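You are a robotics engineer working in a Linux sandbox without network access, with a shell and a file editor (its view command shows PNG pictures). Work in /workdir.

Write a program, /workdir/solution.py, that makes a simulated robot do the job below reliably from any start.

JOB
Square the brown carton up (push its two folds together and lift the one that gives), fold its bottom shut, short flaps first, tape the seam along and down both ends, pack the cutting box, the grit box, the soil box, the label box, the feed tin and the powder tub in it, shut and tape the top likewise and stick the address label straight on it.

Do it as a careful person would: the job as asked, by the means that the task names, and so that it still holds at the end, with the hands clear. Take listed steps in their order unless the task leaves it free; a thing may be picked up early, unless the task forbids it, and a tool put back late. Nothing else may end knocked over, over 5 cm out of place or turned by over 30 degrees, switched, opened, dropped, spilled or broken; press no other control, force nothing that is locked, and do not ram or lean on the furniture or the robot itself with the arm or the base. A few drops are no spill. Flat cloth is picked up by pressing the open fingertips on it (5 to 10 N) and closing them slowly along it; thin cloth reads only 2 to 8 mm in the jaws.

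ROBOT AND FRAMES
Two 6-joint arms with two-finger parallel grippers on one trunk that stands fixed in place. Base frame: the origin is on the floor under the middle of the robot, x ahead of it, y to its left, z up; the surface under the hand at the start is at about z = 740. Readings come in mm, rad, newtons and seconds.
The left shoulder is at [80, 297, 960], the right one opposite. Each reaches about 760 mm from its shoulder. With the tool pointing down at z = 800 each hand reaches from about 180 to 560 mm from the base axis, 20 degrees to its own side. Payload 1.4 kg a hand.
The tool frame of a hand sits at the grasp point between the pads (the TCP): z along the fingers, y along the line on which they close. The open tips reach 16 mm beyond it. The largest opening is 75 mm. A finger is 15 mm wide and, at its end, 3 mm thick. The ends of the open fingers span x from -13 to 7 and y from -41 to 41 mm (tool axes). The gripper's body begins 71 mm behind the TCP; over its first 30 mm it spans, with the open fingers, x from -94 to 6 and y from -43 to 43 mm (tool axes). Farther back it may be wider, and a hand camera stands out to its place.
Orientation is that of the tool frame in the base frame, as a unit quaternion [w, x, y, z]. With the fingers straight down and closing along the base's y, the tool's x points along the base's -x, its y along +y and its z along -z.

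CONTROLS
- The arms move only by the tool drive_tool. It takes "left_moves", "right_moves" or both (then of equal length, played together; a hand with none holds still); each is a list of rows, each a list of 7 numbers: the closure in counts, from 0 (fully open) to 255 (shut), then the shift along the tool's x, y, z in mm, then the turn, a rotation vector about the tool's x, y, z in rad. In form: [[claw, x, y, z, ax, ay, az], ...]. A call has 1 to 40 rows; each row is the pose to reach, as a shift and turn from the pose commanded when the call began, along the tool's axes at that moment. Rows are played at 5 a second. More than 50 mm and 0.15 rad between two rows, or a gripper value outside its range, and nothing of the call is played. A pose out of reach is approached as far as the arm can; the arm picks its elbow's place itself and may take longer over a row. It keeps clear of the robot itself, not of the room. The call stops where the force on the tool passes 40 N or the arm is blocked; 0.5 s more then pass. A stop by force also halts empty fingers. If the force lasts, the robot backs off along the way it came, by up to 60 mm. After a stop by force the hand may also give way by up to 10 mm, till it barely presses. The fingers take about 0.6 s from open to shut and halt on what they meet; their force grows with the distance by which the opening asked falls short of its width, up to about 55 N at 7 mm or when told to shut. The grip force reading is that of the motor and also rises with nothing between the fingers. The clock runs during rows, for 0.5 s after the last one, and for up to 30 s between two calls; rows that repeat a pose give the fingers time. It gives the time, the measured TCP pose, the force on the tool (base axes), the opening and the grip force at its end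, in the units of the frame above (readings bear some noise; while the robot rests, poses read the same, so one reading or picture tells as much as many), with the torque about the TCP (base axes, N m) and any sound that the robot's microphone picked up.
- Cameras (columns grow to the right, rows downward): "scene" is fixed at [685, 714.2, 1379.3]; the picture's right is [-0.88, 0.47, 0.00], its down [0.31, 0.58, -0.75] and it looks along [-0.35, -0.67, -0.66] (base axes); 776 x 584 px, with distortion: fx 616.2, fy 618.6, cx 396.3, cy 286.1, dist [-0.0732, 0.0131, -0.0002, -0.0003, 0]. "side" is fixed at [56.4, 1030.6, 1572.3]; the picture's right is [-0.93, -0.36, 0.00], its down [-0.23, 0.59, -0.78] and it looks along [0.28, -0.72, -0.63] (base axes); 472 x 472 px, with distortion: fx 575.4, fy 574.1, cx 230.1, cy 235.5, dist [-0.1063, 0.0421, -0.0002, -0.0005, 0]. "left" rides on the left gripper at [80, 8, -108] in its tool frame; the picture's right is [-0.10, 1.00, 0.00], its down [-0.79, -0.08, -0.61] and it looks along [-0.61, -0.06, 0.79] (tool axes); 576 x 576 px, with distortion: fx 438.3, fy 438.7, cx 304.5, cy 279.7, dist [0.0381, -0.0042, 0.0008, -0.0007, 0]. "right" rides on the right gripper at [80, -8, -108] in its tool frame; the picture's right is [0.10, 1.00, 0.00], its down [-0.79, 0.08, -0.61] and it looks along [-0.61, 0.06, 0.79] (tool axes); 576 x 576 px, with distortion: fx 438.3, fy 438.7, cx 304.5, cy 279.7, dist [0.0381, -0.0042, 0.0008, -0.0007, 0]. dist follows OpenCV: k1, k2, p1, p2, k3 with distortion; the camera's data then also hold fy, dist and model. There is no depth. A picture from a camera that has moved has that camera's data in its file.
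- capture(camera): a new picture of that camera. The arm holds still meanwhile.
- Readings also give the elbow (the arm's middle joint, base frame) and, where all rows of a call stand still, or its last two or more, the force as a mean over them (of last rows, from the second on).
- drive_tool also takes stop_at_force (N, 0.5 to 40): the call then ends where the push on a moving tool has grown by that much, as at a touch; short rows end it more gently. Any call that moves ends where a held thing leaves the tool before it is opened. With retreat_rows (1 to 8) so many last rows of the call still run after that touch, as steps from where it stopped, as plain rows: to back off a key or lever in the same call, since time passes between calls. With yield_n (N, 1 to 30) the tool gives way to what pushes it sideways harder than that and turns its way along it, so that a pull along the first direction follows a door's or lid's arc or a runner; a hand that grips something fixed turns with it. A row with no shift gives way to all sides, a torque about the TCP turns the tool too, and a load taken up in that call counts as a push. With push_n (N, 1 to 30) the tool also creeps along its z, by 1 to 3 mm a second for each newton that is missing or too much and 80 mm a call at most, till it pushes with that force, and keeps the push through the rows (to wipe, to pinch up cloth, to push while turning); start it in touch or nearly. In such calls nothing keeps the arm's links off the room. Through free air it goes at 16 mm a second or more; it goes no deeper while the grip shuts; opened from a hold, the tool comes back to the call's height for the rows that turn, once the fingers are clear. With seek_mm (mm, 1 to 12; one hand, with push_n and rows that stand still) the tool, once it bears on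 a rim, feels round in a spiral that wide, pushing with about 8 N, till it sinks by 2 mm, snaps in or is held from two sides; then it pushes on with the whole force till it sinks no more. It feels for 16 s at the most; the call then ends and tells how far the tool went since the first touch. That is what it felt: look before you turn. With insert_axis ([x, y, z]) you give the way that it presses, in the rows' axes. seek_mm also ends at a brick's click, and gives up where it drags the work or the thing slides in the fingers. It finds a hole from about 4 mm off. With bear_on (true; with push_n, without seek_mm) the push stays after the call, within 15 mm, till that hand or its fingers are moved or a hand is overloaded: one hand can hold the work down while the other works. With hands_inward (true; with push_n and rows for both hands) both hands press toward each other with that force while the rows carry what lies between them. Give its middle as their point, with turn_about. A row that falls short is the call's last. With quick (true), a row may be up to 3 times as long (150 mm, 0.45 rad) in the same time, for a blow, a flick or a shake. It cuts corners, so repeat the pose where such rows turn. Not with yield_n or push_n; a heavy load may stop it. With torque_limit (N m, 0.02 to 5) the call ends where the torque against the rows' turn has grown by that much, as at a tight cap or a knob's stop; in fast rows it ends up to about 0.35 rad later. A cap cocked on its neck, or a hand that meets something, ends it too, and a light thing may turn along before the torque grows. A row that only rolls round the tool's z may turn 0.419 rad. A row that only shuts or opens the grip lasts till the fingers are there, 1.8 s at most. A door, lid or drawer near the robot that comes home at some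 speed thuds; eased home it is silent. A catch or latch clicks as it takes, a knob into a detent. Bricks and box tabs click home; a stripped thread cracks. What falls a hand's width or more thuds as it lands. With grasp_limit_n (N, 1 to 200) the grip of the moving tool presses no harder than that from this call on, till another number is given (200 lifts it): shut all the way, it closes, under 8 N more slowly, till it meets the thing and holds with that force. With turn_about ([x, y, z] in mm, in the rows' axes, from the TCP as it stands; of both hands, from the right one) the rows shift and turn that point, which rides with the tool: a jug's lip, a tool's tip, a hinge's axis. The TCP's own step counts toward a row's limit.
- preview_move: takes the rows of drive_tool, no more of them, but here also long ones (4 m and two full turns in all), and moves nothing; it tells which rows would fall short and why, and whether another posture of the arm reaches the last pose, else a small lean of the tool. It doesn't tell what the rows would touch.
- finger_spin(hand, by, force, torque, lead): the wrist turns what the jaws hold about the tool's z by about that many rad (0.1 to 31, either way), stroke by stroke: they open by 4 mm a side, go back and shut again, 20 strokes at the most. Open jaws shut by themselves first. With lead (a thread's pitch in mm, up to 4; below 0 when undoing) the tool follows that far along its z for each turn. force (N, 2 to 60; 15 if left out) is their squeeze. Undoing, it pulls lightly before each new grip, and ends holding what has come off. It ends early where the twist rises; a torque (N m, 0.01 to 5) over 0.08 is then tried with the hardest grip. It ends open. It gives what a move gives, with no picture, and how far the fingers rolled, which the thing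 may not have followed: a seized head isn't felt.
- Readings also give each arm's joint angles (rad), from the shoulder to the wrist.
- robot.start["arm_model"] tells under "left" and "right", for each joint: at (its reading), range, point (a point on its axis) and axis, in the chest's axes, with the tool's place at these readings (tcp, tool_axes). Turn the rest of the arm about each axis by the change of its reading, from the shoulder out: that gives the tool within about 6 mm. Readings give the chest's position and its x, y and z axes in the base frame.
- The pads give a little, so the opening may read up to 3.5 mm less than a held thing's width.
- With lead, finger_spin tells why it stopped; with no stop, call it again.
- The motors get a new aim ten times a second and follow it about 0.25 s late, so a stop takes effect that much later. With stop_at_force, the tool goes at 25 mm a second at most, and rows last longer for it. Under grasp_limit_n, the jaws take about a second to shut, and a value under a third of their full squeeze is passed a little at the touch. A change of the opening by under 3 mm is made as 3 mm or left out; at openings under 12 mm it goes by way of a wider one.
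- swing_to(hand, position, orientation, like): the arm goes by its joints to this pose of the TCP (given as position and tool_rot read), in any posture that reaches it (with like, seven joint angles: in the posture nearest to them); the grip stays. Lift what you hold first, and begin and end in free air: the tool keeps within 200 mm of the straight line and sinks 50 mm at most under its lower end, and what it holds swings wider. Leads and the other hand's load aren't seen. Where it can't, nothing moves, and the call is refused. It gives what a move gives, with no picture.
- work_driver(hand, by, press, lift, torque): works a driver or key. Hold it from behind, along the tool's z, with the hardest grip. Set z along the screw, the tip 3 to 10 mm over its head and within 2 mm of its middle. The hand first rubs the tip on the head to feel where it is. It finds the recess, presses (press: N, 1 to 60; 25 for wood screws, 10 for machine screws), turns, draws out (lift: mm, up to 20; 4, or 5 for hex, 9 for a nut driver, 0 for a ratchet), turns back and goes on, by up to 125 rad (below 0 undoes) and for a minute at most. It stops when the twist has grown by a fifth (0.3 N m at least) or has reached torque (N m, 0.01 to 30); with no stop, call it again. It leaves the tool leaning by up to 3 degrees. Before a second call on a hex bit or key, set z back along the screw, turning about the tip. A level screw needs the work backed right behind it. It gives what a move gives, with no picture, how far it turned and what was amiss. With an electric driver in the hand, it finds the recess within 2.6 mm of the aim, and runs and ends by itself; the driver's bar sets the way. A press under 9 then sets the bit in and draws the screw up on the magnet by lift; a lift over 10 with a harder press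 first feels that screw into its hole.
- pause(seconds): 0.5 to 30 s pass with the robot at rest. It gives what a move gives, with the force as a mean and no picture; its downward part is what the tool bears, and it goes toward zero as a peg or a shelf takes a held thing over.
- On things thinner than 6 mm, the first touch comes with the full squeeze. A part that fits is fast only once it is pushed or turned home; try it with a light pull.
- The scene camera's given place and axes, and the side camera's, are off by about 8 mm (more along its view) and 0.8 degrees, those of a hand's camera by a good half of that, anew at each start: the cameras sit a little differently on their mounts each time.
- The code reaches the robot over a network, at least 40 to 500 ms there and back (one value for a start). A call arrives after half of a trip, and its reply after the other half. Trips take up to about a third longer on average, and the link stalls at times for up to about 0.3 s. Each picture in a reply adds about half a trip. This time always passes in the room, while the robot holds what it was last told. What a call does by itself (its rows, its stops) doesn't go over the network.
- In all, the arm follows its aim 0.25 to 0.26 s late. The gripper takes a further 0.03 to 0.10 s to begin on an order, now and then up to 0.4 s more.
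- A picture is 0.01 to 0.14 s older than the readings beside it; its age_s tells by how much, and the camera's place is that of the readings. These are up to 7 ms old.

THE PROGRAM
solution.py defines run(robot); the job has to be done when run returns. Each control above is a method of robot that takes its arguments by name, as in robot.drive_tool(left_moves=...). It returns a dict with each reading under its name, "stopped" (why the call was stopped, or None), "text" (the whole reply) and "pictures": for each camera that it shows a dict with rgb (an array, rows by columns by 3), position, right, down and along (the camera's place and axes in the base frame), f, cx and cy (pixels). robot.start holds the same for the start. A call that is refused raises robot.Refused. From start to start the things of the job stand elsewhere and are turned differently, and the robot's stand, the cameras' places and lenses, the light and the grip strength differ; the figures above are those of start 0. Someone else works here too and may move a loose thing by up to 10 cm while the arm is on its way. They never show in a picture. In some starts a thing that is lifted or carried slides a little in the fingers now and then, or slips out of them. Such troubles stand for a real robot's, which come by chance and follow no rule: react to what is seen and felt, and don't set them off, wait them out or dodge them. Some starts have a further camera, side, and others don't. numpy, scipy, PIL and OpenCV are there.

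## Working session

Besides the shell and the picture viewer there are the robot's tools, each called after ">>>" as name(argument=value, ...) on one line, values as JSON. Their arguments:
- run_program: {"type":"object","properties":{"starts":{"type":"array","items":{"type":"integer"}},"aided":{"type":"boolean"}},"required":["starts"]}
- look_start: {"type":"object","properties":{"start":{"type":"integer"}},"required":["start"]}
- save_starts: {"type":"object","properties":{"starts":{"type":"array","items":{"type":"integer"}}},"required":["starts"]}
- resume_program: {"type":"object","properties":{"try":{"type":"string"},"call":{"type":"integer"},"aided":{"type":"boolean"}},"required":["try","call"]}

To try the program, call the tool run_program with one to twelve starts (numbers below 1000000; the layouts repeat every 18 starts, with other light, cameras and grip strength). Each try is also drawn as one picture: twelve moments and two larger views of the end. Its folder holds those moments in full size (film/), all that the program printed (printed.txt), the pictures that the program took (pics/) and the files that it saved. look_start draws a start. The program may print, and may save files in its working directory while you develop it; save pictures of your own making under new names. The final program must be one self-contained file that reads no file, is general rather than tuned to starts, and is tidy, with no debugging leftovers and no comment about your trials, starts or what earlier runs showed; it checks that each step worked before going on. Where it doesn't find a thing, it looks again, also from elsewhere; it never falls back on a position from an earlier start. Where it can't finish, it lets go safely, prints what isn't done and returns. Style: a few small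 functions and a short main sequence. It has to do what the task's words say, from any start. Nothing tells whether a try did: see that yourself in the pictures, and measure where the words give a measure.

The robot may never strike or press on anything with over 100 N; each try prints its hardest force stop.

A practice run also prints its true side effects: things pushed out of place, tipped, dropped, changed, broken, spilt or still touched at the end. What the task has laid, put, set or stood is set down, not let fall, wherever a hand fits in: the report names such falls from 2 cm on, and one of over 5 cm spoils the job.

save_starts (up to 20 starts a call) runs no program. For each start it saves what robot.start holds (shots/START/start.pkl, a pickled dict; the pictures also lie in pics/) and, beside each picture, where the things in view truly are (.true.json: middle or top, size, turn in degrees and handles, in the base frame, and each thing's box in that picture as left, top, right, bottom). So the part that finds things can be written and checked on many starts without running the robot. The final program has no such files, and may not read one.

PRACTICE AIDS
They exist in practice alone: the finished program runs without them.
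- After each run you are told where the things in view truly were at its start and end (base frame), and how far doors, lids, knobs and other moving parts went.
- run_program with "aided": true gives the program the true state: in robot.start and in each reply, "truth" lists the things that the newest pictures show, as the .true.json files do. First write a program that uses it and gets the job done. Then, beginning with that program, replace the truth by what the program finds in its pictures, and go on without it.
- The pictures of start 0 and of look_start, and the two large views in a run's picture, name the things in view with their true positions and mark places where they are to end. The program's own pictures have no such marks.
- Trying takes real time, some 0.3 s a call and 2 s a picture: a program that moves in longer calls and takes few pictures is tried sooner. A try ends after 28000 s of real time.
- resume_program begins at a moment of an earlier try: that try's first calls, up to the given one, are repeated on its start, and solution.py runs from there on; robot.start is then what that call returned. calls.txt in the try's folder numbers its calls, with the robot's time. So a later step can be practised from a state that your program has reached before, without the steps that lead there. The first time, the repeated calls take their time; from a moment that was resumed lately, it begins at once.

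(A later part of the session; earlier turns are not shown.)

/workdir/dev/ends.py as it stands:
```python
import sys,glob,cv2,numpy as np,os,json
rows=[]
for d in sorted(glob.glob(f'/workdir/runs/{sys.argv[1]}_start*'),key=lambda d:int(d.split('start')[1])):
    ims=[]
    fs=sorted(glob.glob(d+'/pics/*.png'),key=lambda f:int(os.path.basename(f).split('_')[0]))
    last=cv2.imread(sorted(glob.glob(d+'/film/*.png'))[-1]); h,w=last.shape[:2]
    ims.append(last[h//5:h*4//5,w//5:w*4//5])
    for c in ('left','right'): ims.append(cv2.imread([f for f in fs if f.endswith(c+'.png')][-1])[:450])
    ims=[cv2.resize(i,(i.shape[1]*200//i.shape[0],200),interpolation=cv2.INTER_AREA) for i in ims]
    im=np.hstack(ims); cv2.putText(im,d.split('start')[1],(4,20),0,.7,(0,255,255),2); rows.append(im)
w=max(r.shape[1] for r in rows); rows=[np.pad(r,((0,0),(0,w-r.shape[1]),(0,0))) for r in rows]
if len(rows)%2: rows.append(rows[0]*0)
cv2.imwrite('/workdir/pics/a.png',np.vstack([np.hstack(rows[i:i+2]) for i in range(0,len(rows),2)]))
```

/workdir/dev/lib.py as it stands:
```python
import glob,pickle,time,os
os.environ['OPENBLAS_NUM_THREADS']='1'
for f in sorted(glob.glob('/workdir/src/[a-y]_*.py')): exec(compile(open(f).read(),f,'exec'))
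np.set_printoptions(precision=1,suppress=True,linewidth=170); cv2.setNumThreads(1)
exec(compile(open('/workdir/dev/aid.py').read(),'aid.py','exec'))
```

>>> run_program(starts=[83,84,85,86,87,88], aided=true)

```text
start 83: the program ran to its end; ended at 1657 s after 748 calls; force stops 0; side effects: none; picture: runs/171_start83/film.png
truly, at the start (base frame, mm): brown carton middle [325.0, -35.0, 742.0], turned -90.0 degrees; cutting box middle [247.0, 220.0, 760.0], turned -163.0 degrees; brown carton inside top [280.0, -35.0, 828.0], turned -90.0 degrees; grit box middle [240.0, 356.0, 759.0], turned 156.0 degrees; soil box middle [411.0, 264.0, 760.0], turned -144.0 degrees; label box middle [292.0, 116.0, 752.0], turned 3.0 degrees; feed tin middle [518.0, 287.0, 759.0], turned -46.0 degrees; powder tub middle [197.0, 140.0, 760.0], turned 131.0 degrees; address label middle [550.0, -260.0, 815.0], turned -90.0 degrees; brown carton left bottom flap middle [235.0, 0.0, 749.0], turned to 0.0 degrees (shut 90.0, open 0.0); brown carton front bottom flap middle [231.0, -35.0, 742.0], turned to 0.0 degrees (shut 90.0, open 0.0); brown carton left wall middle [325.0, 0.0, 749.0], turned to 2.0 degrees (shut 90.0, open 0.0); brown carton left top flap middle [415.0, 0.0, 749.0], turned to 0.0 degrees (shut 90.0, open 0.0); brown carton front top flap middle [419.0, -35.0, 742.0], turned to 0.0 degrees (shut 90.0, open 0.0); brown carton back bottom flap middle [231.0, -205.0, 752.0], turned to 0.0 degrees (shut 90.0, open 0.0); brown carton back wall middle [325.0, -205.0, 752.0], turned to 178.0 degrees (shut 90.0, open 0.0)
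truly, at the end (base frame, mm): brown carton middle [471.0, 21.0, 792.0], turned -82.0 degrees; cutting box middle [319.0, 43.0, 786.0], turned 100.0 degrees; grit box middle [429.0, 38.0, 765.0], turned 98.0 degrees; soil box middle [351.0, -54.0, 767.0], turned 99.0 degrees; label box middle [374.0, 45.0, 759.0], turned -85.0 degrees; powder tub middle [421.0, -83.0, 767.0], turned -128.0 degrees; address label middle [426.0, 18.0, 845.0], turned 9.0 degrees; green tape gun middle [358.0, -460.0, 769.0], turned 11.0 degrees; brown carton left top flap middle [373.0, 90.0, 839.0], turned to 89.7 degrees (shut 90.0, open 0.0); brown carton left wall middle [368.0, 133.0, 792.0], turned to 91.9 degrees (shut 90.0, open 0.0); brown carton right top flap middle [397.0, -66.0, 839.0], turned to 89.7 degrees (shut 90.0, open 0.0); brown carton right wall middle [402.0, -109.0, 792.0], turned to 91.9 degrees (shut 90.0, open 0.0); brown carton back top flap middle [341.0, 9.0, 843.0], turned to 89.8 degrees (shut 90.0, open 0.0); brown carton left bottom flap middle [373.0, 90.0, 745.0], turned to 89.7 degrees (shut 90.0, open 0.0); brown carton front top flap middle [429.0, 15.0, 843.0], turned to 89.8 degrees (shut 90.0, open 0.0); brown carton back wall middle [299.0, 3.0, 792.0], turned to 88.1 degrees (shut 90.0, open 0.0)
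truly, parts that move: brown carton left bottom flap turns from 90 (shut) to 0 (open) degrees: 0 at the start, 0 to 152.3 on the way, 89.7 at the end; brown carton front bottom flap turns from 90 (shut) to 0 (open) degrees: 0 at the start, -4.3 to 90.4 on the way, 90 at the end; brown carton left wall turns from 90 (shut) to 0 (open) degrees: 2 at the start, 2 to 102 on the way, 91.9 at the end; brown carton left top flap turns from 90 (shut) to 0 (open) degrees: 0 at the start, -7.5 to 112.1 on the way, 89.7 at the end; brown carton front top flap turns from 90 (shut) to 0 (open) degrees: 0 at the start, 0 to 90.3 on the way, 89.8 at the end; brown carton back bottom flap turns from 90 (shut) to 0 (open) degrees: 0 at the start, -1.5 to 90.3 on the way, 90 at the end; brown carton back wall turns from 90 (shut) to 0 (open) degrees: 178 at the start, 45 to 178 on the way, 88.1 at the end; brown carton right bottom flap turns from 90 (shut) to 0 (open) degrees: -0 at the start, -0 to 155.7 on the way, 89.7 at the end

start 84: the program ran to its end; ended at 1143 s after 598 calls; force stops 0; side effects: none; picture: runs/171_start84/film.png
truly, at the start (base frame, mm): brown carton middle [425.0, -35.0, 742.0], turned -90.0 degrees; cutting box middle [314.0, 261.0, 760.0], turned -176.0 degrees; brown carton inside top [380.0, -35.0, 828.0], turned -90.0 degrees; grit box middle [474.0, 246.0, 759.0], turned 12.0 degrees; soil box middle [460.0, 351.0, 760.0], turned -116.0 degrees; label box middle [349.0, 157.0, 752.0], turned 29.0 degrees; feed tin middle [294.0, 351.0, 759.0], turned 139.0 degrees; powder tub middle [589.0, 201.0, 760.0], turned -7.0 degrees; address label middle [650.0, -260.0, 815.0], turned -90.0 degrees; brown carton front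 bottom flap middle [331.0, -35.0, 742.0], turned to 0.0 degrees (shut 90.0, open 0.0); brown carton left bottom flap middle [335.0, 0.0, 749.0], turned to 0.0 degrees (shut 90.0, open 0.0); brown carton back bottom flap middle [331.0, -205.0, 752.0], turned to 0.0 degrees (shut 90.0, open 0.0); brown carton left wall middle [425.0, 0.0, 749.0], turned to 2.0 degrees (shut 90.0, open 0.0); brown carton back wall middle [425.0, -205.0, 752.0], turned to 178.0 degrees (shut 90.0, open 0.0); brown carton left top flap middle [515.0, 0.0, 749.0], turned to 0.0 degrees (shut 90.0, open 0.0); brown carton front top flap middle [519.0, -35.0, 742.0], turned to 0.0 degrees (shut 90.0, open 0.0)
truly, at the end (base frame, mm): brown carton middle [489.0, 26.0, 792.0], turned -80.0 degrees; cutting box middle [346.0, 41.0, 767.0], turned 103.0 degrees; brown carton inside top [404.0, 11.0, 748.0], turned -80.0 degrees; soil box middle [368.0, -58.0, 767.0], turned 96.0 degrees; feed tin middle [458.0, -20.0, 766.0], turned 2.0 degrees; powder tub middle [438.0, -79.0, 767.0], turned -108.0 degrees; address label middle [445.0, 24.0, 845.0], turned 11.0 degrees; brown carton left top flap middle [388.0, 92.0, 839.0], turned to 89.7 degrees (shut 90.0, open 0.0); brown carton left wall middle [382.0, 134.0, 792.0], turned to 92.1 degrees (shut 90.0, open 0.0); green tape gun middle [459.0, -460.0, 769.0], turned 10.0 degrees; brown carton right top flap middle [418.0, -63.0, 839.0], turned to 89.7 degrees (shut 90.0, open 0.0); brown carton right wall middle [424.0, -106.0, 792.0], turned to 92.1 degrees (shut 90.0, open 0.0); brown carton back top flap middle [360.0, 10.0, 843.0], turned to 89.9 degrees (shut 90.0, open 0.0); brown carton left bottom flap middle [388.0, 92.0, 745.0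], turned to 89.7 degrees (shut 90.0, open 0.0); brown carton back wall middle [317.0, 3.0, 792.0], turned to 87.9 degrees (shut 90.0, open 0.0); brown carton front top flap middle [446.0, 19.0, 843.0], turned to 89.9 degrees (shut 90.0, open 0.0)
truly, parts that move: brown carton front bottom flap turns from 90 (shut) to 0 (open) degrees: 0 at the start, -2.2 to 90.4 on the way, 90 at the end; brown carton left bottom flap turns from 90 (shut) to 0 (open) degrees: 0 at the start, 0 to 156.2 on the way, 89.7 at the end; brown carton back bottom flap turns from 90 (shut) to 0 (open) degrees: 0 at the start, -1.6 to 90.4 on the way, 90 at the end; brown carton left wall turns from 90 (shut) to 0 (open) degrees: 2 at the start, 2 to 135 on the way, 92.1 at the end; brown carton back wall turns from 90 (shut) to 0 (open) degrees: 178 at the start, 45 to 178 on the way, 87.9 at the end; brown carton left top flap turns from 90 (shut) to 0 (open) degrees: 0 at the start, -1.5 to 126.2 on the way, 89.7 at the end; brown carton front top flap turns from 90 (shut) to 0 (open) degrees: 0 at the start, 0 to 90.3 on the way, 89.9 at the end; brown carton right bottom flap turns from 90 (shut) to 0 (open) degrees: -0 at the start, -0 to 152.4 on the way, 89.7 at the end

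start 85: the program ran to its end; ended at 1169 s after 539 calls; force stops 0; side effects: pk mix was dropped, not set down; soil box was let fall 11 cm into its place; picture: runs/171_start85/film.png
truly, at the start (base frame, mm): brown carton middle [525.0, -135.0, 742.0], turned -90.0 degrees; cutting box middle [449.0, 236.0, 760.0], turned 109.0 degrees; brown carton inside top [480.0, -135.0, 828.0], turned -90.0 degrees; grit box middle [453.0, 90.0, 759.0], turned 177.0 degrees; soil box middle [636.0, 256.0, 760.0], turned 85.0 degrees; label box middle [370.0, 52.0, 752.0], turned -86.0 degrees; feed tin middle [598.0, 145.0, 759.0], turned -66.0 degrees; powder tub middle [729.0, 236.0, 760.0], turned 57.0 degrees; address label middle [750.0, -360.0, 815.0], turned -90.0 degrees; brown carton left bottom flap middle [435.0, -100.0, 749.0], turned to 0.0 degrees (shut 90.0, open 0.0); brown carton front bottom flap middle [431.0, -135.0, 742.0], turned to 0.0 degrees (shut 90.0, open 0.0); brown carton back bottom flap middle [431.0, -305.0, 752.0], turned to 0.0 degrees (shut 90.0, open 0.0); brown carton left wall middle [525.0, -100.0, 749.0], turned to 2.0 degrees (shut 90.0, open 0.0); brown carton back wall middle [525.0, -305.0, 752.0], turned to 178.0 degrees (shut 90.0, open 0.0); brown carton left top flap middle [615.0, -100.0, 749.0], turned to 0.0 degrees (shut 90.0, open 0.0); brown carton front top flap middle [619.0, -135.0, 742.0], turned to 0.0 degrees (shut 90.0, open 0.0)
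truly, at the end (base frame, mm): brown carton middle [489.0, 24.0, 792.0], turned -42.0 degrees; cutting box middle [365.0, -52.0, 767.0], turned -41.0 degrees; brown carton inside top [431.0, -40.0, 748.0], turned -42.0 degrees; grit box middle [503.0, 98.0, 759.0], turned 135.0 degrees; soil box middle [508.0, 103.0, 823.0], turned 49.0 degrees; label box middle [405.0, -22.0, 759.0], turned -40.0 degrees; feed tin middle [492.0, -30.0, 766.0], turned -27.0 degrees; powder tub middle [511.0, -92.0, 767.0], turned 56.0 degrees; address label middle [750.0, -360.0, 815.0], turned -90.0 degrees; brown carton front top flap middle [488.0, 24.0, 886.0], turned to 1.3 degrees (shut 90.0, open 0.0); brown carton left top flap middle [337.0, 43.0, 882.0], turned to -1.3 degrees (shut 90.0, open 0.0); brown carton left wall middle [338.0, 42.0, 792.0], turned to 92.1 degrees (shut 90.0, open 0.0); brown carton left bottom flap middle [369.0, 13.0, 746.0], turned to 89.9 degrees (shut 90.0, open 0.0); brown carton front bottom flap middle [460.0, -8.0, 742.0], turned to 90.1 degrees (shut 90.0, open 0.0); brown carton back top flap middle [369.0, -101.0, 886.0], turned to 0.3 degrees (shut 90.0, open 0.0); brown carton right top flap middle [520.0, -119.0, 882.0], turned to -0.0 degrees (shut 90.0, open 0.0)
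truly, parts that move: brown carton left bottom flap turns from 90 (shut) to 0 (open) degrees: 0 at the start, 0 to 158.8 on the way, 89.9 at the end; brown carton front bottom flap turns from 90 (shut) to 0 (open) degrees: 0 at the start, -2.4 to 90.3 on the way, 90.1 at the end; brown carton back bottom flap turns from 90 (shut) to 0 (open) degrees: 0 at the start, -1.6 to 90.4 on the way, 90.1 at the end; brown carton left wall turns from 90 (shut) to 0 (open) degrees: 2 at the start, 2 to 135 on the way, 92.1 at the end; brown carton back wall turns from 90 (shut) to 0 (open) degrees: 178 at the start, 45 to 178 on the way, 87.9 at the end; brown carton left top flap turns from 90 (shut) to 0 (open) degrees: 0 at the start, -1.3 to 0 on the way, -1.3 at the end; brown carton front top flap turns from 90 (shut) to 0 (open) degrees: 0 at the start, -0.2 to 1.3 on the way, 1.3 at the end; brown carton back top flap turns from 90 (shut) to 0 (open) degrees: 0 at the start, 0 to 0.4 on the way, 0.3 at the end

start 86: the program ran to its end; ended at 1344 s after 701 calls; force stops 0; side effects: none; picture: runs/171_start86/film.png
truly, at the start (base frame, mm): brown carton middle [450.0, -80.0, 742.0], turned -115.0 degrees; cutting box middle [500.0, 267.0, 760.0], turned 136.0 degrees; brown carton inside top [409.0, -61.0, 828.0], turned -115.0 degrees; grit box middle [385.0, 111.0, 759.0], turned 7.0 degrees; soil box middle [600.0, 132.0, 760.0], turned -26.0 degrees; label box middle [392.0, 239.0, 752.0], turned -100.0 degrees; feed tin middle [655.0, 296.0, 759.0], turned -164.0 degrees; powder tub middle [497.0, 120.0, 760.0], turned 174.0 degrees; address label middle [646.0, -308.0, 815.0], turned -84.0 degrees; brown carton back bottom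 flap middle [293.0, -195.0, 752.0], turned to 0.0 degrees (shut 90.0, open 0.0); brown carton front bottom flap middle [364.0, -41.0, 742.0], turned to 0.0 degrees (shut 90.0, open 0.0); brown carton left bottom flap middle [382.0, -11.0, 749.0], turned to 0.0 degrees (shut 90.0, open 0.0); brown carton back wall middle [379.0, -234.0, 752.0], turned to 178.0 degrees (shut 90.0, open 0.0); brown carton left wall middle [464.0, -48.0, 749.0], turned to 2.0 degrees (shut 90.0, open 0.0); brown carton back top flap middle [464.0, -273.0, 752.0], turned to 0.0 degrees (shut 90.0, open 0.0); brown carton front top flap middle [535.0, -119.0, 742.0], turned to 0.0 degrees (shut 90.0, open 0.0)
truly, at the end (base frame, mm): brown carton middle [499.0, 25.0, 792.0], turned -83.0 degrees; cutting box middle [356.0, 39.0, 767.0], turned 99.0 degrees; brown carton inside top [413.0, 15.0, 748.0], turned -83.0 degrees; grit box middle [462.0, 40.0, 765.0], turned 96.0 degrees; soil box middle [373.0, -60.0, 767.0], turned -88.0 degrees; label box middle [406.0, 37.0, 758.0], turned -83.0 degrees; feed tin middle [468.0, -31.0, 766.0], turned 111.0 degrees; powder tub middle [438.0, -75.0, 767.0], turned 85.0 degrees; address label middle [457.0, 18.0, 845.0], turned 7.0 degrees; brown carton left top flap middle [405.0, 91.0, 839.0], turned to 90.0 degrees (shut 90.0, open 0.0); brown carton left wall middle [398.0, 133.0, 792.0], turned to 88.3 degrees (shut 90.0, open 0.0); brown carton right top flap middle [421.0, -66.0, 839.0], turned to 90.0 degrees (shut 90.0, open 0.0); brown carton right wall middle [427.0, -109.0, 792.0], turned to 88.3 degrees (shut 90.0, open 0.0); brown carton back top flap middle [370.0, 5.0, 843.0], turned to 89.9 degrees (shut 90.0, open 0.0);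 brown carton left bottom flap middle [405.0, 91.0, 745.0], turned to 89.7 degrees (shut 90.0, open 0.0); brown carton back wall middle [327.0, 0.0, 792.0], turned to 91.7 degrees (shut 90.0, open 0.0)
truly, parts that move: brown carton back bottom flap turns from 90 (shut) to 0 (open) degrees: 0 at the start, -4.3 to 90.3 on the way, 90 at the end; brown carton front bottom flap turns from 90 (shut) to 0 (open) degrees: 0 at the start, -6.3 to 90.4 on the way, 90 at the end; brown carton left bottom flap turns from 90 (shut) to 0 (open) degrees: 0 at the start, 0 to 157 on the way, 89.7 at the end; brown carton back wall turns from 90 (shut) to 0 (open) degrees: 178 at the start, 45 to 178 on the way, 91.7 at the end; brown carton left wall turns from 90 (shut) to 0 (open) degrees: 2 at the start, 2 to 135 on the way, 88.3 at the end; brown carton back top flap turns from 90 (shut) to 0 (open) degrees: 0 at the start, 0 to 90.3 on the way, 89.9 at the end; brown carton front top flap turns from 90 (shut) to 0 (open) degrees: 0 at the start, -0.6 to 90.3 on the way, 90.2 at the end; brown carton right bottom flap turns from 90 (shut) to 0 (open) degrees: -0 at the start, -0.1 to 151.1 on the way, 89.8 at the end

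start 87: the program ran to its end; ended at 1460 s after 658 calls; force stops 0; side effects: none; picture: runs/171_start87/film.png
truly, at the start (base frame, mm): brown carton middle [325.0, -85.0, 742.0], turned -90.0 degrees; cutting box middle [220.0, 153.0, 760.0], turned -153.0 degrees; brown carton inside top [280.0, -85.0, 828.0], turned -90.0 degrees; grit box middle [236.0, 296.0, 759.0], turned -2.0 degrees; soil box middle [360.0, 317.0, 760.0], turned 106.0 degrees; label box middle [360.0, 82.0, 752.0], turned 8.0 degrees; feed tin middle [453.0, 202.0, 759.0], turned 36.0 degrees; powder tub middle [509.0, -31.0, 760.0], turned 129.0 degrees; address label middle [550.0, -310.0, 815.0], turned -90.0 degrees; brown carton left wall middle [325.0, -50.0, 749.0], turned to 2.0 degrees (shut 90.0, open 0.0); brown carton front bottom flap middle [231.0, -85.0, 742.0], turned to 0.0 degrees (shut 90.0, open 0.0); brown carton left bottom flap middle [235.0, -50.0, 749.0], turned to 0.0 degrees (shut 90.0, open 0.0); brown carton back wall middle [325.0, -255.0, 752.0], turned to 178.0 degrees (shut 90.0, open 0.0); brown carton front top flap middle [419.0, -85.0, 742.0], turned to 0.0 degrees (shut 90.0, open 0.0); brown carton left top flap middle [415.0, -50.0, 749.0], turned to 0.0 degrees (shut 90.0, open 0.0); brown carton back bottom flap middle [231.0, -255.0, 752.0], turned to 0.0 degrees (shut 90.0, open 0.0)
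truly, at the end (base frame, mm): brown carton middle [479.0, 41.0, 792.0], turned -82.0 degrees; cutting box middle [336.0, 57.0, 767.0], turned 103.0 degrees; brown carton inside top [393.0, 29.0, 748.0], turned -82.0 degrees; grit box middle [437.0, 61.0, 765.0], turned -83.0 degrees; soil box middle [354.0, -44.0, 767.0], turned 93.0 degrees; label box middle [383.0, 59.0, 758.0], turned -85.0 degrees; powder tub middle [419.0, -57.0, 767.0], turned -175.0 degrees; address label middle [433.0, 38.0, 845.0], turned 9.0 degrees; brown carton left top flap middle [381.0, 110.0, 839.0], turned to 89.7 degrees (shut 90.0, open 0.0); brown carton left wall middle [376.0, 153.0, 792.0], turned to 91.9 degrees (shut 90.0, open 0.0); green tape gun middle [373.0, -507.0, 769.0], turned 11.0 degrees; brown carton back top flap middle [349.0, 29.0, 843.0], turned to 89.8 degrees (shut 90.0, open 0.0); brown carton right top flap middle [405.0, -46.0, 839.0], turned to 89.7 degrees (shut 90.0, open 0.0); brown carton right wall middle [409.0, -89.0, 792.0], turned to 91.9 degrees (shut 90.0, open 0.0); brown carton left bottom flap middle [381.0, 110.0, 745.0], turned to 89.7 degrees (shut 90.0, open 0.0); brown carton back wall middle [306.0, 23.0, 792.0], turned to 88.1 degrees (shut 90.0, open 0.0)
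truly, parts that move: brown carton left wall turns from 90 (shut) to 0 (open) degrees: 2 at the start, 2 to 99.9 on the way, 91.9 at the end; brown carton front bottom flap turns from 90 (shut) to 0 (open) degrees: 0 at the start, -1.6 to 90.3 on the way, 90 at the end; brown carton left bottom flap turns from 90 (shut) to 0 (open) degrees: 0 at the start, 0 to 151.5 on the way, 89.7 at the end; brown carton back wall turns from 90 (shut) to 0 (open) degrees: 178 at the start, 45 to 178 on the way, 88.1 at the end; brown carton front top flap turns from 90 (shut) to 0 (open) degrees: 0 at the start, 0 to 90.3 on the way, 89.7 at the end; brown carton left top flap turns from 90 (shut) to 0 (open) degrees: 0 at the start, -1.5 to 125.1 on the way, 89.7 at the end; brown carton back bottom flap turns from 90 (shut) to 0 (open) degrees: 0 at the start, -1.3 to 90.3 on the way, 90 at the end; brown carton back top flap turns from 90 (shut) to 0 (open) degrees: 0 at the start, -0.1 to 90.3 on the way, 89.8 at the end

start 88: the program ran to its end; ended at 990 s after 256 calls; force stops 0; side effects: none; picture: runs/171_start88/film.png
truly, at the start (base frame, mm): brown carton middle [407.0, -55.0, 742.0], turned -95.0 degrees; cutting box middle [327.0, 344.0, 760.0], turned 97.0 degrees; brown carton inside top [362.0, -52.0, 828.0], turned -95.0 degrees; grit box middle [462.0, 359.0, 759.0], turned -156.0 degrees; soil box middle [606.0, 184.0, 760.0], turned -119.0 degrees; label box middle [333.0, 255.0, 752.0], turned -6.0 degrees; feed tin middle [567.0, 306.0, 759.0], turned 162.0 degrees; powder tub middle [623.0, -40.0, 760.0], turned -163.0 degrees; address label middle [650.0, -260.0, 815.0], turned -90.0 degrees; brown carton front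 bottom flap middle [313.0, -47.0, 742.0], turned to 0.0 degrees (shut 90.0, open 0.0); brown carton left bottom flap middle [320.0, -13.0, 749.0], turned to 0.0 degrees (shut 90.0, open 0.0); brown carton left wall middle [410.0, -20.0, 749.0], turned to 2.0 degrees (shut 90.0, open 0.0); brown carton back bottom flap middle [299.0, -217.0, 752.0], turned to 0.0 degrees (shut 90.0, open 0.0); brown carton back wall middle [392.0, -225.0, 752.0], turned to 178.0 degrees (shut 90.0, open 0.0); brown carton right bottom flap middle [299.0, -252.0, 745.0], turned to -0.0 degrees (shut 90.0, open 0.0); brown carton right wall middle [389.0, -260.0, 745.0], turned to 2.0 degrees (shut 90.0, open 0.0)
truly, at the end (base frame, mm): brown carton middle [443.0, 63.0, 856.0], turned -168.0 degrees; cutting box middle [327.0, 344.0, 760.0], turned 97.0 degrees; brown carton inside top [354.0, 90.0, 885.0], turned -168.0 degrees; grit box middle [462.0, 359.0, 759.0], turned -156.0 degrees; soil box middle [606.0, 184.0, 760.0], turned -119.0 degrees; label box middle [333.0, 255.0, 752.0], turned -6.0 degrees; feed tin middle [567.0, 306.0, 759.0], turned 162.0 degrees; powder tub middle [591.0, 24.0, 760.0], turned -143.0 degrees; address label middle [650.0, -260.0, 815.0], turned -90.0 degrees; brown carton left bottom flap middle [379.0, 141.0, 965.0], turned to 8.7 degrees (shut 90.0, open 0.0); brown carton left wall middle [398.0, 53.0, 971.0], turned to 70.3 degrees (shut 90.0, open 0.0); brown carton left top flap middle [417.0, -34.0, 971.0], turned to 0.0 degrees (shut 90.0, open 0.0); brown carton back bottom flap middle [253.0, 118.0, 858.0], turned to -1.2 degrees (shut 90.0, open 0.0); brown carton front bottom flap middle [424.0, 155.0, 856.0], turned to -0.8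 degrees (shut 90.0, open 0.0); brown carton back wall middle [274.0, 27.0, 857.0], turned to 109.7 degrees (shut 90.0, open 0.0); brown carton back top flap middle [293.0, -65.0, 857.0], turned to -0.2 degrees (shut 90.0, open 0.0)
truly, parts that move: brown carton front bottom flap turns from 90 (shut) to 0 (open) degrees: 0 at the start, -0.8 to 1.1 on the way, -0.8 at the end; brown carton left bottom flap turns from 90 (shut) to 0 (open) degrees: 0 at the start, 0 to 24.2 on the way, 8.7 at the end; brown carton left wall turns from 90 (shut) to 0 (open) degrees: 2 at the start, 2 to 100.5 on the way, 70.3 at the end; brown carton back bottom flap turns from 90 (shut) to 0 (open) degrees: 0 at the start, -2.4 to 1.7 on the way, -1.2 at the end; brown carton back wall turns from 90 (shut) to 0 (open) degrees: 178 at the start, 45 to 178 on the way, 109.7 at the end; brown carton right bottom flap turns from 90 (shut) to 0 (open) degrees: -0 at the start, -0 to 6.4 on the way, 1.3 at the end; brown carton right wall turns from 90 (shut) to 0 (open) degrees: 2 at the start, 2 to 135 on the way, 91.6 at the end; brown carton back top flap turns from 90 (shut) to 0 (open) degrees: 0 at the start, -0.2 to 0 on the way, -0.2 at the end
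```

```bash
cd /workdir && mkdir -p /tmp/logs171 && cp dev/log* /tmp/logs171/ && python3 dev/show.py | cut -c1-2200; python3 dev/ends.py 171
```

```text
c66 at 319 -122 h90 k2 | guess 111 7 0 r0 | seen 0 0 0 r0 k0 q89/31 
=== 11-5533 ['scene'] 2 near 171 |0@67 |1@101 |2@135 pinch:58 [astray left 0 1 -1 5] |3@160 |4@178 [T] |5@247 |6@281 soill:10 label:13 [feel 32 34 33 33 34 35 34 33 34] cuttl:17 [feel 29 29 29 28 27 29 26 24 23] gritl>:17 gritl:12 powdl>:19 |7@554 tip:23 <571 l-body> |8@590 tip:21 router:17 [T] |9@667 |10@702 [label 4 4 1 11 q68] [label 1 0 0 q78]
DONE  end @748 sim 1657
c66 at 313 -172 h90 k2 | guess 117 57 0 r0 | seen 0 0 0 r0 k0 q91/31 
=== 15-1029 ['scene'] 2 near 155 |0@67 [powder 71 e-6 2 0 q30/1] |1@103 |2@138 pinch:60 [astray left -1 0 -2 10] |3@163 |4@182  router:12 [T] |5@252 |6@288 [powder 291 e4 11 0 q34/1] [feed ti 341 e-9 -1 0 q24/1] cuttl>:19 cuttl:14 gritl>:11 |7@492 |8@511 router:16 [T] |9@591 |10@608 [label 3 1 0 12 q71] [label 0 0 1 q79]
DONE  end @658 sim 1460
c66 at 522 -216 h91 k2 | guess -92 101 0 r1 | seen 0 0 0 r0 k0 q90/31 
=== 13-929 ['scene'] 2 near 345 |0@67 |1@115 |2@156 |3@177 |4@196  [gun 4 -1 -7 0 59] [T] |5@263 tip:14 |6@298 [label b 317 e-20 15 -62 q18/1] [cutting 370 e11 -19 1 q30/1] powdl:12 soill:13 [grip soil box 62/54] <429 stopped in row 3 (left hand): the held thing left the tool>
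Trouble: something slipped out of the left hand soill:13 [grip soil box 61/54] <451 stopped in row 3 (left hand): the held thing left the tool>
Trouble: something slipped out of the left hand soill:13 [grip soil box 61/54] <474 thud> <474 stopped in row 13 (left hand): the held thing left the tool>
Trouble: something slipped out of the left hand gritl>:19 [grit bo 486 e3 2 23 q21/1] [grit bo 489 e-95 41 23 q10/2] [grit bo 492 e-95 41 23 q9/4] [grit bo 492 e48 190 -44 q10/4] [grit bo 495 e-106 55 34 q8/6] [grit bo 495 e48 190 -44 q12/6]
Trouble: the grit box is not seen gritl>:19 [grit bo 504 e3 2 23 q20/1] [grit bo 507 e-99 60 -84 q12/2] [grit bo 510 e-94 43 25 q9/4] [grit bo 510 e63 190 -47 q9/4] [grit bo 513 e-105 56 35 q8/6] [grit bo 513 e48 190 -44 q12/6]
Trouble: the grit box is not seen gritl>:19 [grit bo 522 e4 1 7 q19/1] [grip grit box 73/52] [grit bo 533 e-101 61 -84 q11/2] [grit bo 536 e-101 61 -85 q7/4] [grit bo 536 e45 191 -44 q10/4] [grit bo 539 e-109 58 -7 q7/6] [grit bo 539 e27 191 -45 q11/6]
Trouble: the grit box is not seen
FAILED 539 Failed('"pack" keeps failing') end @539 sim 1168
c66 at 412 -156 h66 k2 | guess 18 41 0 r24 | seen 0 0 0 r0 k0 q87/31 
=== 14-7551 ['scene'] 4 near 292 |0@67 |1@103  [ahead 2 76] c139 at 456 -55 h67 k2 | guess -44 -101 0 r1 | seen 0 -1 0 r0 k0 q84/3 tip:29 [ahead 2 1] [ahead 34 -3] [ahead 62 -10] [ahead 88 -13] [ahead 100 -15] c176 at 406 -202 h83 k90 f[0 0 1 0 0 0 0 0] | guess 10 65 0 r0 | seen 0 -2 0 r0 k-1 q75/3 |2@177 |3@200 |4@220 [T] |5@290 |6@325 [astray left -3 5 -13 2] cuttl:12 gritl:13 gritl:10 |7@524 |8@542 [T] |9@617  |10@650 [label 2 2 0 12 q63] [label 0 -2 0 q74]
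DONE  end @701 sim 1344
c66 at 384 -142 h84 k2 | guess 46 27 0 r6 | seen 0 0 0 r0 k0 q87/31 
=== 16-6603 ['scene'] 2 near 264 |0@67 |1@104 |2@139 c161 at 346 44 h11 k70 f[0 -1 9 -1 0 0 0 0] | guess 56 -94 20 r168 | seen 2 -11 20 r179 k21 f[12 -7 8 3] q21/3 c161 at 346 44 h11 k70 f[0 -1 9 -1 0 0 0 0] | guess 56 -94 20 r168 | seen -5 29 20 r132 k22 f[-7 -9 8 3] q23/3 c161 at 346 44 h11 k70 f[0 -1 9 -1 0 0 0 0] | guess 56 -94 20 r168 | seen -38 -42 -28 r105 k11 q21/3 c166 at 346 44 h11 k70 f[0 -1 9 -1 0 0 0 0] | guess 56 -94 20 r168 | seen -4 -1 20 r149 k31 f[-5 7 10 -3] q20/6 c166 at 346 44 h11 k70 f[0 -1 9 -1 0 0 0 0] | guess 56 -94 20 r168 | seen 11 -11 -22 r109 k19 q26/6 c166 at 346 44 h11 k70 f[0 -1 9 -1 0 0 0 0] | guess 56 -94 20 r168 | seen -49 -39 -20 r98 k29 q19/6 c171 at 346 44 h11 k70 f[0 -1 9 -1 0 0 0 0] | guess 56 -94 20 r168 | seen -6 0 20 r178 k19 f[3 -18 22 12] q19/9 c171 at 346 44 h11 k70 f[0 -1 9 -1 0 0 0 0] | guess 56 -94 20 r168 | seen 11 -12 -22 r109 k19 q26/9 c171 at 346 44 h11 k70 f[0 -1 9 -1 0 0 0 0] | guess 56 -94 20 r168 | seen 10 -11 20 r168 k16 f[-4 6 20 -10] q33/9
Trouble: the carton is not seen c178 at 346 44 h11 k70 f[0 -1 9 -1 0 0 0 0] | guess 56 -94 20 r168 | seen -11 -14 20 r175 k6 f[18 -7 14 33] q28/3 c178 at 346 44 h11 k70 f[0 -1 9 -1 0 0 0 0] | guess 56 -94 20 r168 | seen -12 46 20 r131 k18 f[97 38 83 42] q26/3 c178 at 346 44 h11 k70 f[0 -1 9 -1 0 0 0 0] | guess 56 -94 20 r168 | seen 11 -7 20 r167 k15 f[-3 8 -2 24] q38/3 c183 at 346 44 h11 k70 f[0 -1 9 -1 0 0 0 0] | guess 56 -94 20 r168 | seen -10 -20 20 r175 k9 f[19 8 12 3] q23/6 c183 at 346 44 h11 k70 f[0 -1 9 -1 0 0 0 0] | guess 56 -94 20 r168 | seen 4 -1 20 r150 k27 f[8 9 10 16] q23/6 c183 at 346 44 h11 k70 f[0 -1 9 -1 0 0 0 0] | guess 56 -94 20 r168 | seen 25 -10 20 r165 k22 f[6 41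 16 6] q39/6 c188 at 346 44 h11 k70 f[0 -1 9 -1 0 0 0 0] | guess 56 -94 20 r168 | seen -9 -17 20 r176 k9 f[21 -4 14 41] q23/9 c188 at 346 44 h11 k70 f[0 -1 9 -1 0 0 0 0] | guess 56 -94 20 r168 | seen 6 -45 20 r131 k19 f[-9 -13 23 23] q23/9 c188 at 346 44 h11 k70 f[0 -1 9 -1 0 0 0 0] | guess 56 -94 20 r168 | seen 18 -10 20 r167 k19 f[80 34 78 69] q34/9
Trouble: the carton is not seen c195 at 346 44 h11 k70 f[0 -1 9 -1 0 0 0 0] | guess 56 -94 20 r168 | seen -10 -15 20 r175 k6 f[18 -5 14 34] q28/3 c195 at 346 44 h11 k70 f[0 -1 9 -1 0 0 0 0] | guess 56 -94 20 r168 | seen -11 46 20 r132 k18 f[73 39 78 18] q29/3 c195 at 346 44 h11 k70 f[0 -1 9 -1 0 0 0 0] | guess 56 -94 20 r168 | seen 10 -8 20 r167 k15 f[-2 6 7 30] q37/3 c200 at 346 44 h11 k70 f[0 -1 9 -1 0 0 0 0] | guess 56 -94 20 r168 | seen 3 -1 20 r150 k27 f[7 9 4 -1] q23/6 c200 at 346 44 h11 k70 f[0 -1 9 -1 0 0 0 0] | guess 56 -94 20 r168 | seen 2 -22 20 r159 k40 f[-2 16 -2 8] q23/6 c200 at 346 44 h11 k70 f[0 -1 9 -1 0 0 0 0] | guess 56 -94 20 r168 | seen -12 -17 20 r174 k5 f[-7 0 -11 16] q31/6 c205 at 346 44 h11 k70 f[0 -1 9 -1 0 0 0 0] | guess 56 -94 20 r168 | seen -9 -19 20 r175 k8 f[23 4 13 40] q22/9 c205 at 346 44 h11 k70 f[0 -1 9 -1 0 0 0 0] | guess 56 -94 20 r168 | seen 5 -42 20 r130 k17 f[94 -8 84 38] q22/9 c205 at 346 44 h11 k70 f[0 -1 9 -1 0 0 0 0] | guess 56 -94 20 r168 | seen 9 -10 20 r167 k16 f[-2 6 21 -4] q35/9
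Trouble: the carton is not seen c212 at 346 44 h11 k70 f[0 -1 9 -1 0 0 0 0] | guess 56 -94 20 r168 | seen -3 -26 20 r159 k45 f[5 9 -5 8] q25/3 c212 at 346 44 h11 k70 f[0 -1 9 -1 0 0 0 0] | guess 56 -94 20 r168 | seen -11 47 20 r131 k18 f[79 38 87 22] q27/3 c212 at 346 44 h11 k70 f[0 -1 9 -1 0 0 0 0] | guess 56 -94 20 r168 | seen 11 -7 20 r167 k15 f[-1 7 9 35] q38/3 c217 at 346 44 h11 k70 f[0 -1 9 -1 0 0 0 0] | guess 56 -94 20 r168 | seen -5 -20 20 r177 k7 f[20 9 10 39] q25/6 c217 at 346 44 h11 k70 f[0 -1 9 -1 0 0 0 0] | guess 56 -94 20 r168 | seen -5 -18 20 r177 k8 f[18 -20 12 24] q25/6 c217 at 346 44 h11 k70 f[0 -1 9 -1 0 0 0 0] | guess 56 -94 20 r168 | seen 10 -10 20 r168 k16 f[-1 32 22 11] q35/6 c222 at 346 44 h11 k70 f[0 -1 9 -1 0 0 0 0] | guess 56 -94 20 r168 | seen -9 -19 20 r175 k8 f[23 -6 14 47] q23/9 c222 at 346 44 h11 k70 f[0 -1 9 -1 0 0 0 0] | guess 56 -94 20 r168 | seen 5 -42 20 r130 k17 f[19 -5 19 22] q23/9 c222 at 346 44 h11 k70 f[0 -1 9 -1 0 0 0 0] | guess 56 -94 20 r168 | seen 9 -13 20 r168 k17 f[84 1 77 68] q34/9
Trouble: the carton is not seen c229 at 346 44 h11 k70 f[0 -1 9 -1 0 0 0 0] | guess 56 -94 20 r168 | seen 1 3 20 r146 k42 f[-12 13 -14 -22] q25/3 c229 at 346 44 h11 k70 f[0 -1 9 -1 0 0 0 0] | guess 56 -94 20 r168 | seen -11 46 20 r131 k19 f[77 38 83 17] q26/3 c229 at 346 44 h11 k70 f[0 -1 9 -1 0 0 0 0] | guess 56 -94 20 r168 | seen 11 -7 20 r167 k15 f[-4 6 21 29] q37/3 c234 at 346 44 h11 k70 f[0 -1 9 -1 0 0 0 0] | guess 56 -94 20 r168 | seen -9 -20 20 r175 k9 f[20 36 11 1] q23/6 c234 at 346 44 h11 k70 f[0 -1 9 -1 0 0 0 0] | guess 56 -94 20 r168 | seen -11 46 20 r132 k17 f[-7 38 16 5] q22/6 c234 at 346 44 h11 k70 f[0 -1 9 -1 0 0 0 0] | guess 56 -94 20 r168 | seen 23 -9 20 r165 k22 f[6 38 11 9] q38/6 c239 at 346 44 h11 k70 f[0 -1 9 -1 0 0 0 0] | guess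 56 -94 20 r168 | seen -9 -18 20 r176 k9 f[20 -4 14 41] q23/9 c239 at 346 44 h11 k70 f[0 -1 9 -1 0 0 0 0] | guess 56 -94 20 r168 | seen 8 -42 20 r130 k19 f[21 -7 9 20] q22/9 c239 at 346 44 h11 k70 f[0 -1 9 -1 0 0 0 0] | guess 56 -94 20 r168 | seen 10 -11 20 r167 k16 f[79 3 77 69] q34/9
Trouble: the carton is not seen c246 at 346 44 h11 k70 f[0 -1 9 -1 0 0 0 0] | guess 56 -94 20 r168 | seen -11 -15 20 r175 k7 f[18 -7 13 36] q29/3 c246 at 346 44 h11 k70 f[0 -1 9 -1 0 0 0 0] | guess 56 -94 20 r168 | seen -11 46 20 r131 k18 f[69 38 84 23] q27/3 c246 at 346 44 h11 k70 f[0 -1 9 -1 0 0 0 0] | guess 56 -94 20 r168 | seen 11 -7 20 r167 k15 f[-2 7 11 31] q38/3 c251 at 346 44 h11 k70 f[0 -1 9 -1 0 0 0 0] | guess 56 -94 20 r168 | seen -4 -19 20 r177 k7 f[17 -19 11 13] q26/6 c251 at 346 44 h11 k70 f[0 -1 9 -1 0 0 0 0] | guess 56 -94 20 r168 | seen 3 -20 20 r158 k39 f[4 17 0 7] q22/6 c251 at 346 44 h11 k70 f[0 -1 9 -1 0 0 0 0] | guess 56 -94 20 r168 | seen -13 -7 20 r177 k16 f[8 7 2 26] q30/6 c256 at 346 44 h11 k70 f[0 -1 9 -1 0 0 0 0] | guess 56 -94 20 r168 | seen -9 -16 20 r176 k9 f[19 0 15 35] q21/9 c256 at 346 44 h11 k70 f[0 -1 9 -1 0 0 0 0] | guess 56 -94 20 r168 | seen 5 -42 20 r130 k18 f[20 28 8 3] q22/9 c256 at 346 44 h11 k70 f[0 -1 9 -1 0 0 0 0] | guess 56 -94 20 r168 | seen 27 -10 20 r165 k23 f[87 39 85 51] q40/9
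Trouble: the carton is not seen
FAILED 256 Failed('"stand on end" keeps failing') end @256 sim 989
=== 12-7520 ['scene'] 2 near 256 |0@67 |1@83 |2@117 |3@138 |4@156 [T] |5@223  c238 at 370 -77 h146 k92 f[90 90 92 90 0 0 0 1] | guess 42 17 0 r8 | seen 2 2 0 r0 k0 q81/3 |6@256 [powder 274 e-9 -5 0 q28/1] soill:10 [soil bo 347 e10 -24 -90 q24/1] cuttl:11 |7@421 |8@441 tip:17 router:15 [T] |9@515  |10@549 [label 2 4 -1 12 q60] [label 3 -2 1 q70]
DONE  end @598 sim 1143
```

View /workdir/pics/a.png

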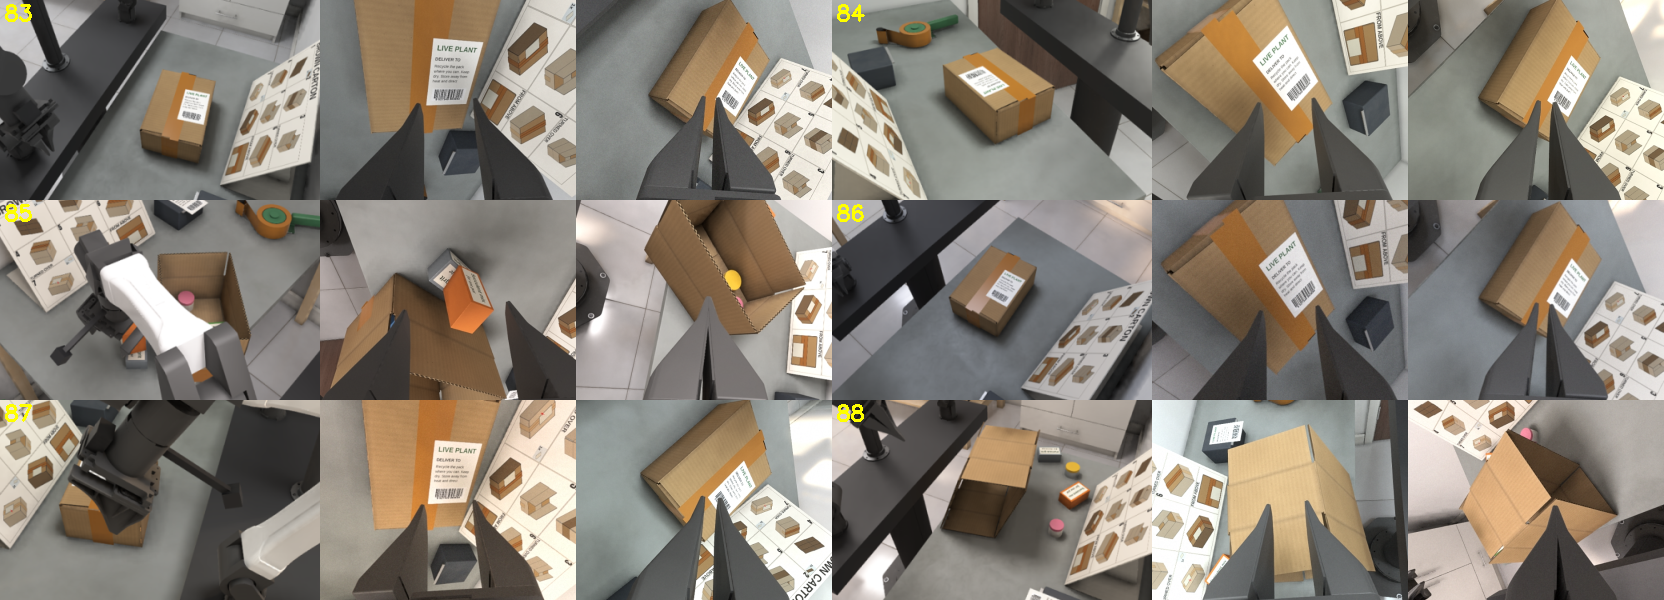

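```bash
cd /workdir; ls; ls dev; wc -l src/*.py; cat dev/exp.py; cat solution.py | head -30
```

```text
dev
pics
runs
shots
solution.py
src
start0
tab.py
__pycache__
aid.py
ba.py
bot2.py
build.py
cal0.pkl
cal0.pkl.ba
cal_325_-35.npy
cal_325_-85.npy
cal_325_15.npy
cal_340_21.npy
cal_363_-22.npy
cal_407_-55.npy
cal_415_95.npy
cal_425_-35.npy
cal_426_5.npy
cal_427_-56.npy
cal_429_21.npy
cal_433_44.npy
cal_450_-51.npy
cal_450_-80.npy
cal_451_-159.npy
cal_486_-33.npy
cal_525_-135.npy
calib.py
d_calib_old.py
ed.py
ends.py
exp.py
fit1.py
fit2.py
fl.py
fr.py
fr2.py
fr_2241.pkl
fr_2356.pkl
fr_2507.pkl
gauge.py
gun.pkl
kin.py
lay.py
lib.py
lint.py
log_28345.txt
log_28357.txt
log_28361.txt
log_28369.txt
log_28377.txt
log_28385.txt
looks
mkset.py
o1
o2
old2_g_turn.txt
old_f_square.txt
old_g_turn.txt
plan18.py
probe.pkl
recal.py
rob.py
routes
set
sh.py
shape.pkl
show.py
states
strip.py
stub.py
survey.py
t1.py
t10.py
t11.py
t12.py
t13.py
t14.py
t15.py
t16.py
t17.py
t18.py
t19.py
t2.py
t20.py
t21.py
t22.py
t23.py
t24.py
t25.py
t26.py
t27.py
t28.py
t29.py
t3.py
t4.py
t5.py
t6.py
t7.py
t8.py
t9.py
tape.py
tapes
tcal.py
th0.npy
tr_325_-35.pkl
tr_325_-85.pkl
tr_325_15.pkl
tr_340_21.pkl
tr_363_-22.pkl
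tr_407_-55.pkl
tr_415_95.pkl
tr_425_-35.pkl
tr_426_5.pkl
tr_427_-56.pkl
tr_429_21.pkl
tr_433_44.pkl
tr_450_-51.pkl
tr_450_-80.pkl
tr_451_-159.pkl
tr_486_-33.pkl
tr_525_-135.pkl
truecam.py
   224 src/a_geo.py
   333 src/b_arm.py
    38 src/c_model.py
   221 src/d_calib.py
   303 src/e_see.py
   239 src/f_square.py
   213 src/g_turn.py
   134 src/h_shut.py
   261 src/i_tape.py
   270 src/j_pack.py
   129 src/k_label.py
    60 src/l_job.py
  2425 total
from lib import *
_init=Rig.__init__
def init(s,robot):
    _init(s,robot); s.fixed=['scene']
Rig.__init__=init
def run(robot):
    play(robot)
import sys; sys.path.insert(0,'/workdir/dev')
def run(robot):
    import contextlib, traceback, os
    with open(f'/workdir/dev/log_{os.getpid()}.txt','a',buffering=1) as f, contextlib.redirect_stdout(f):
        try:
            import exp
            exp.run(robot)
        except Exception: traceback.print_exc(file=f)
```

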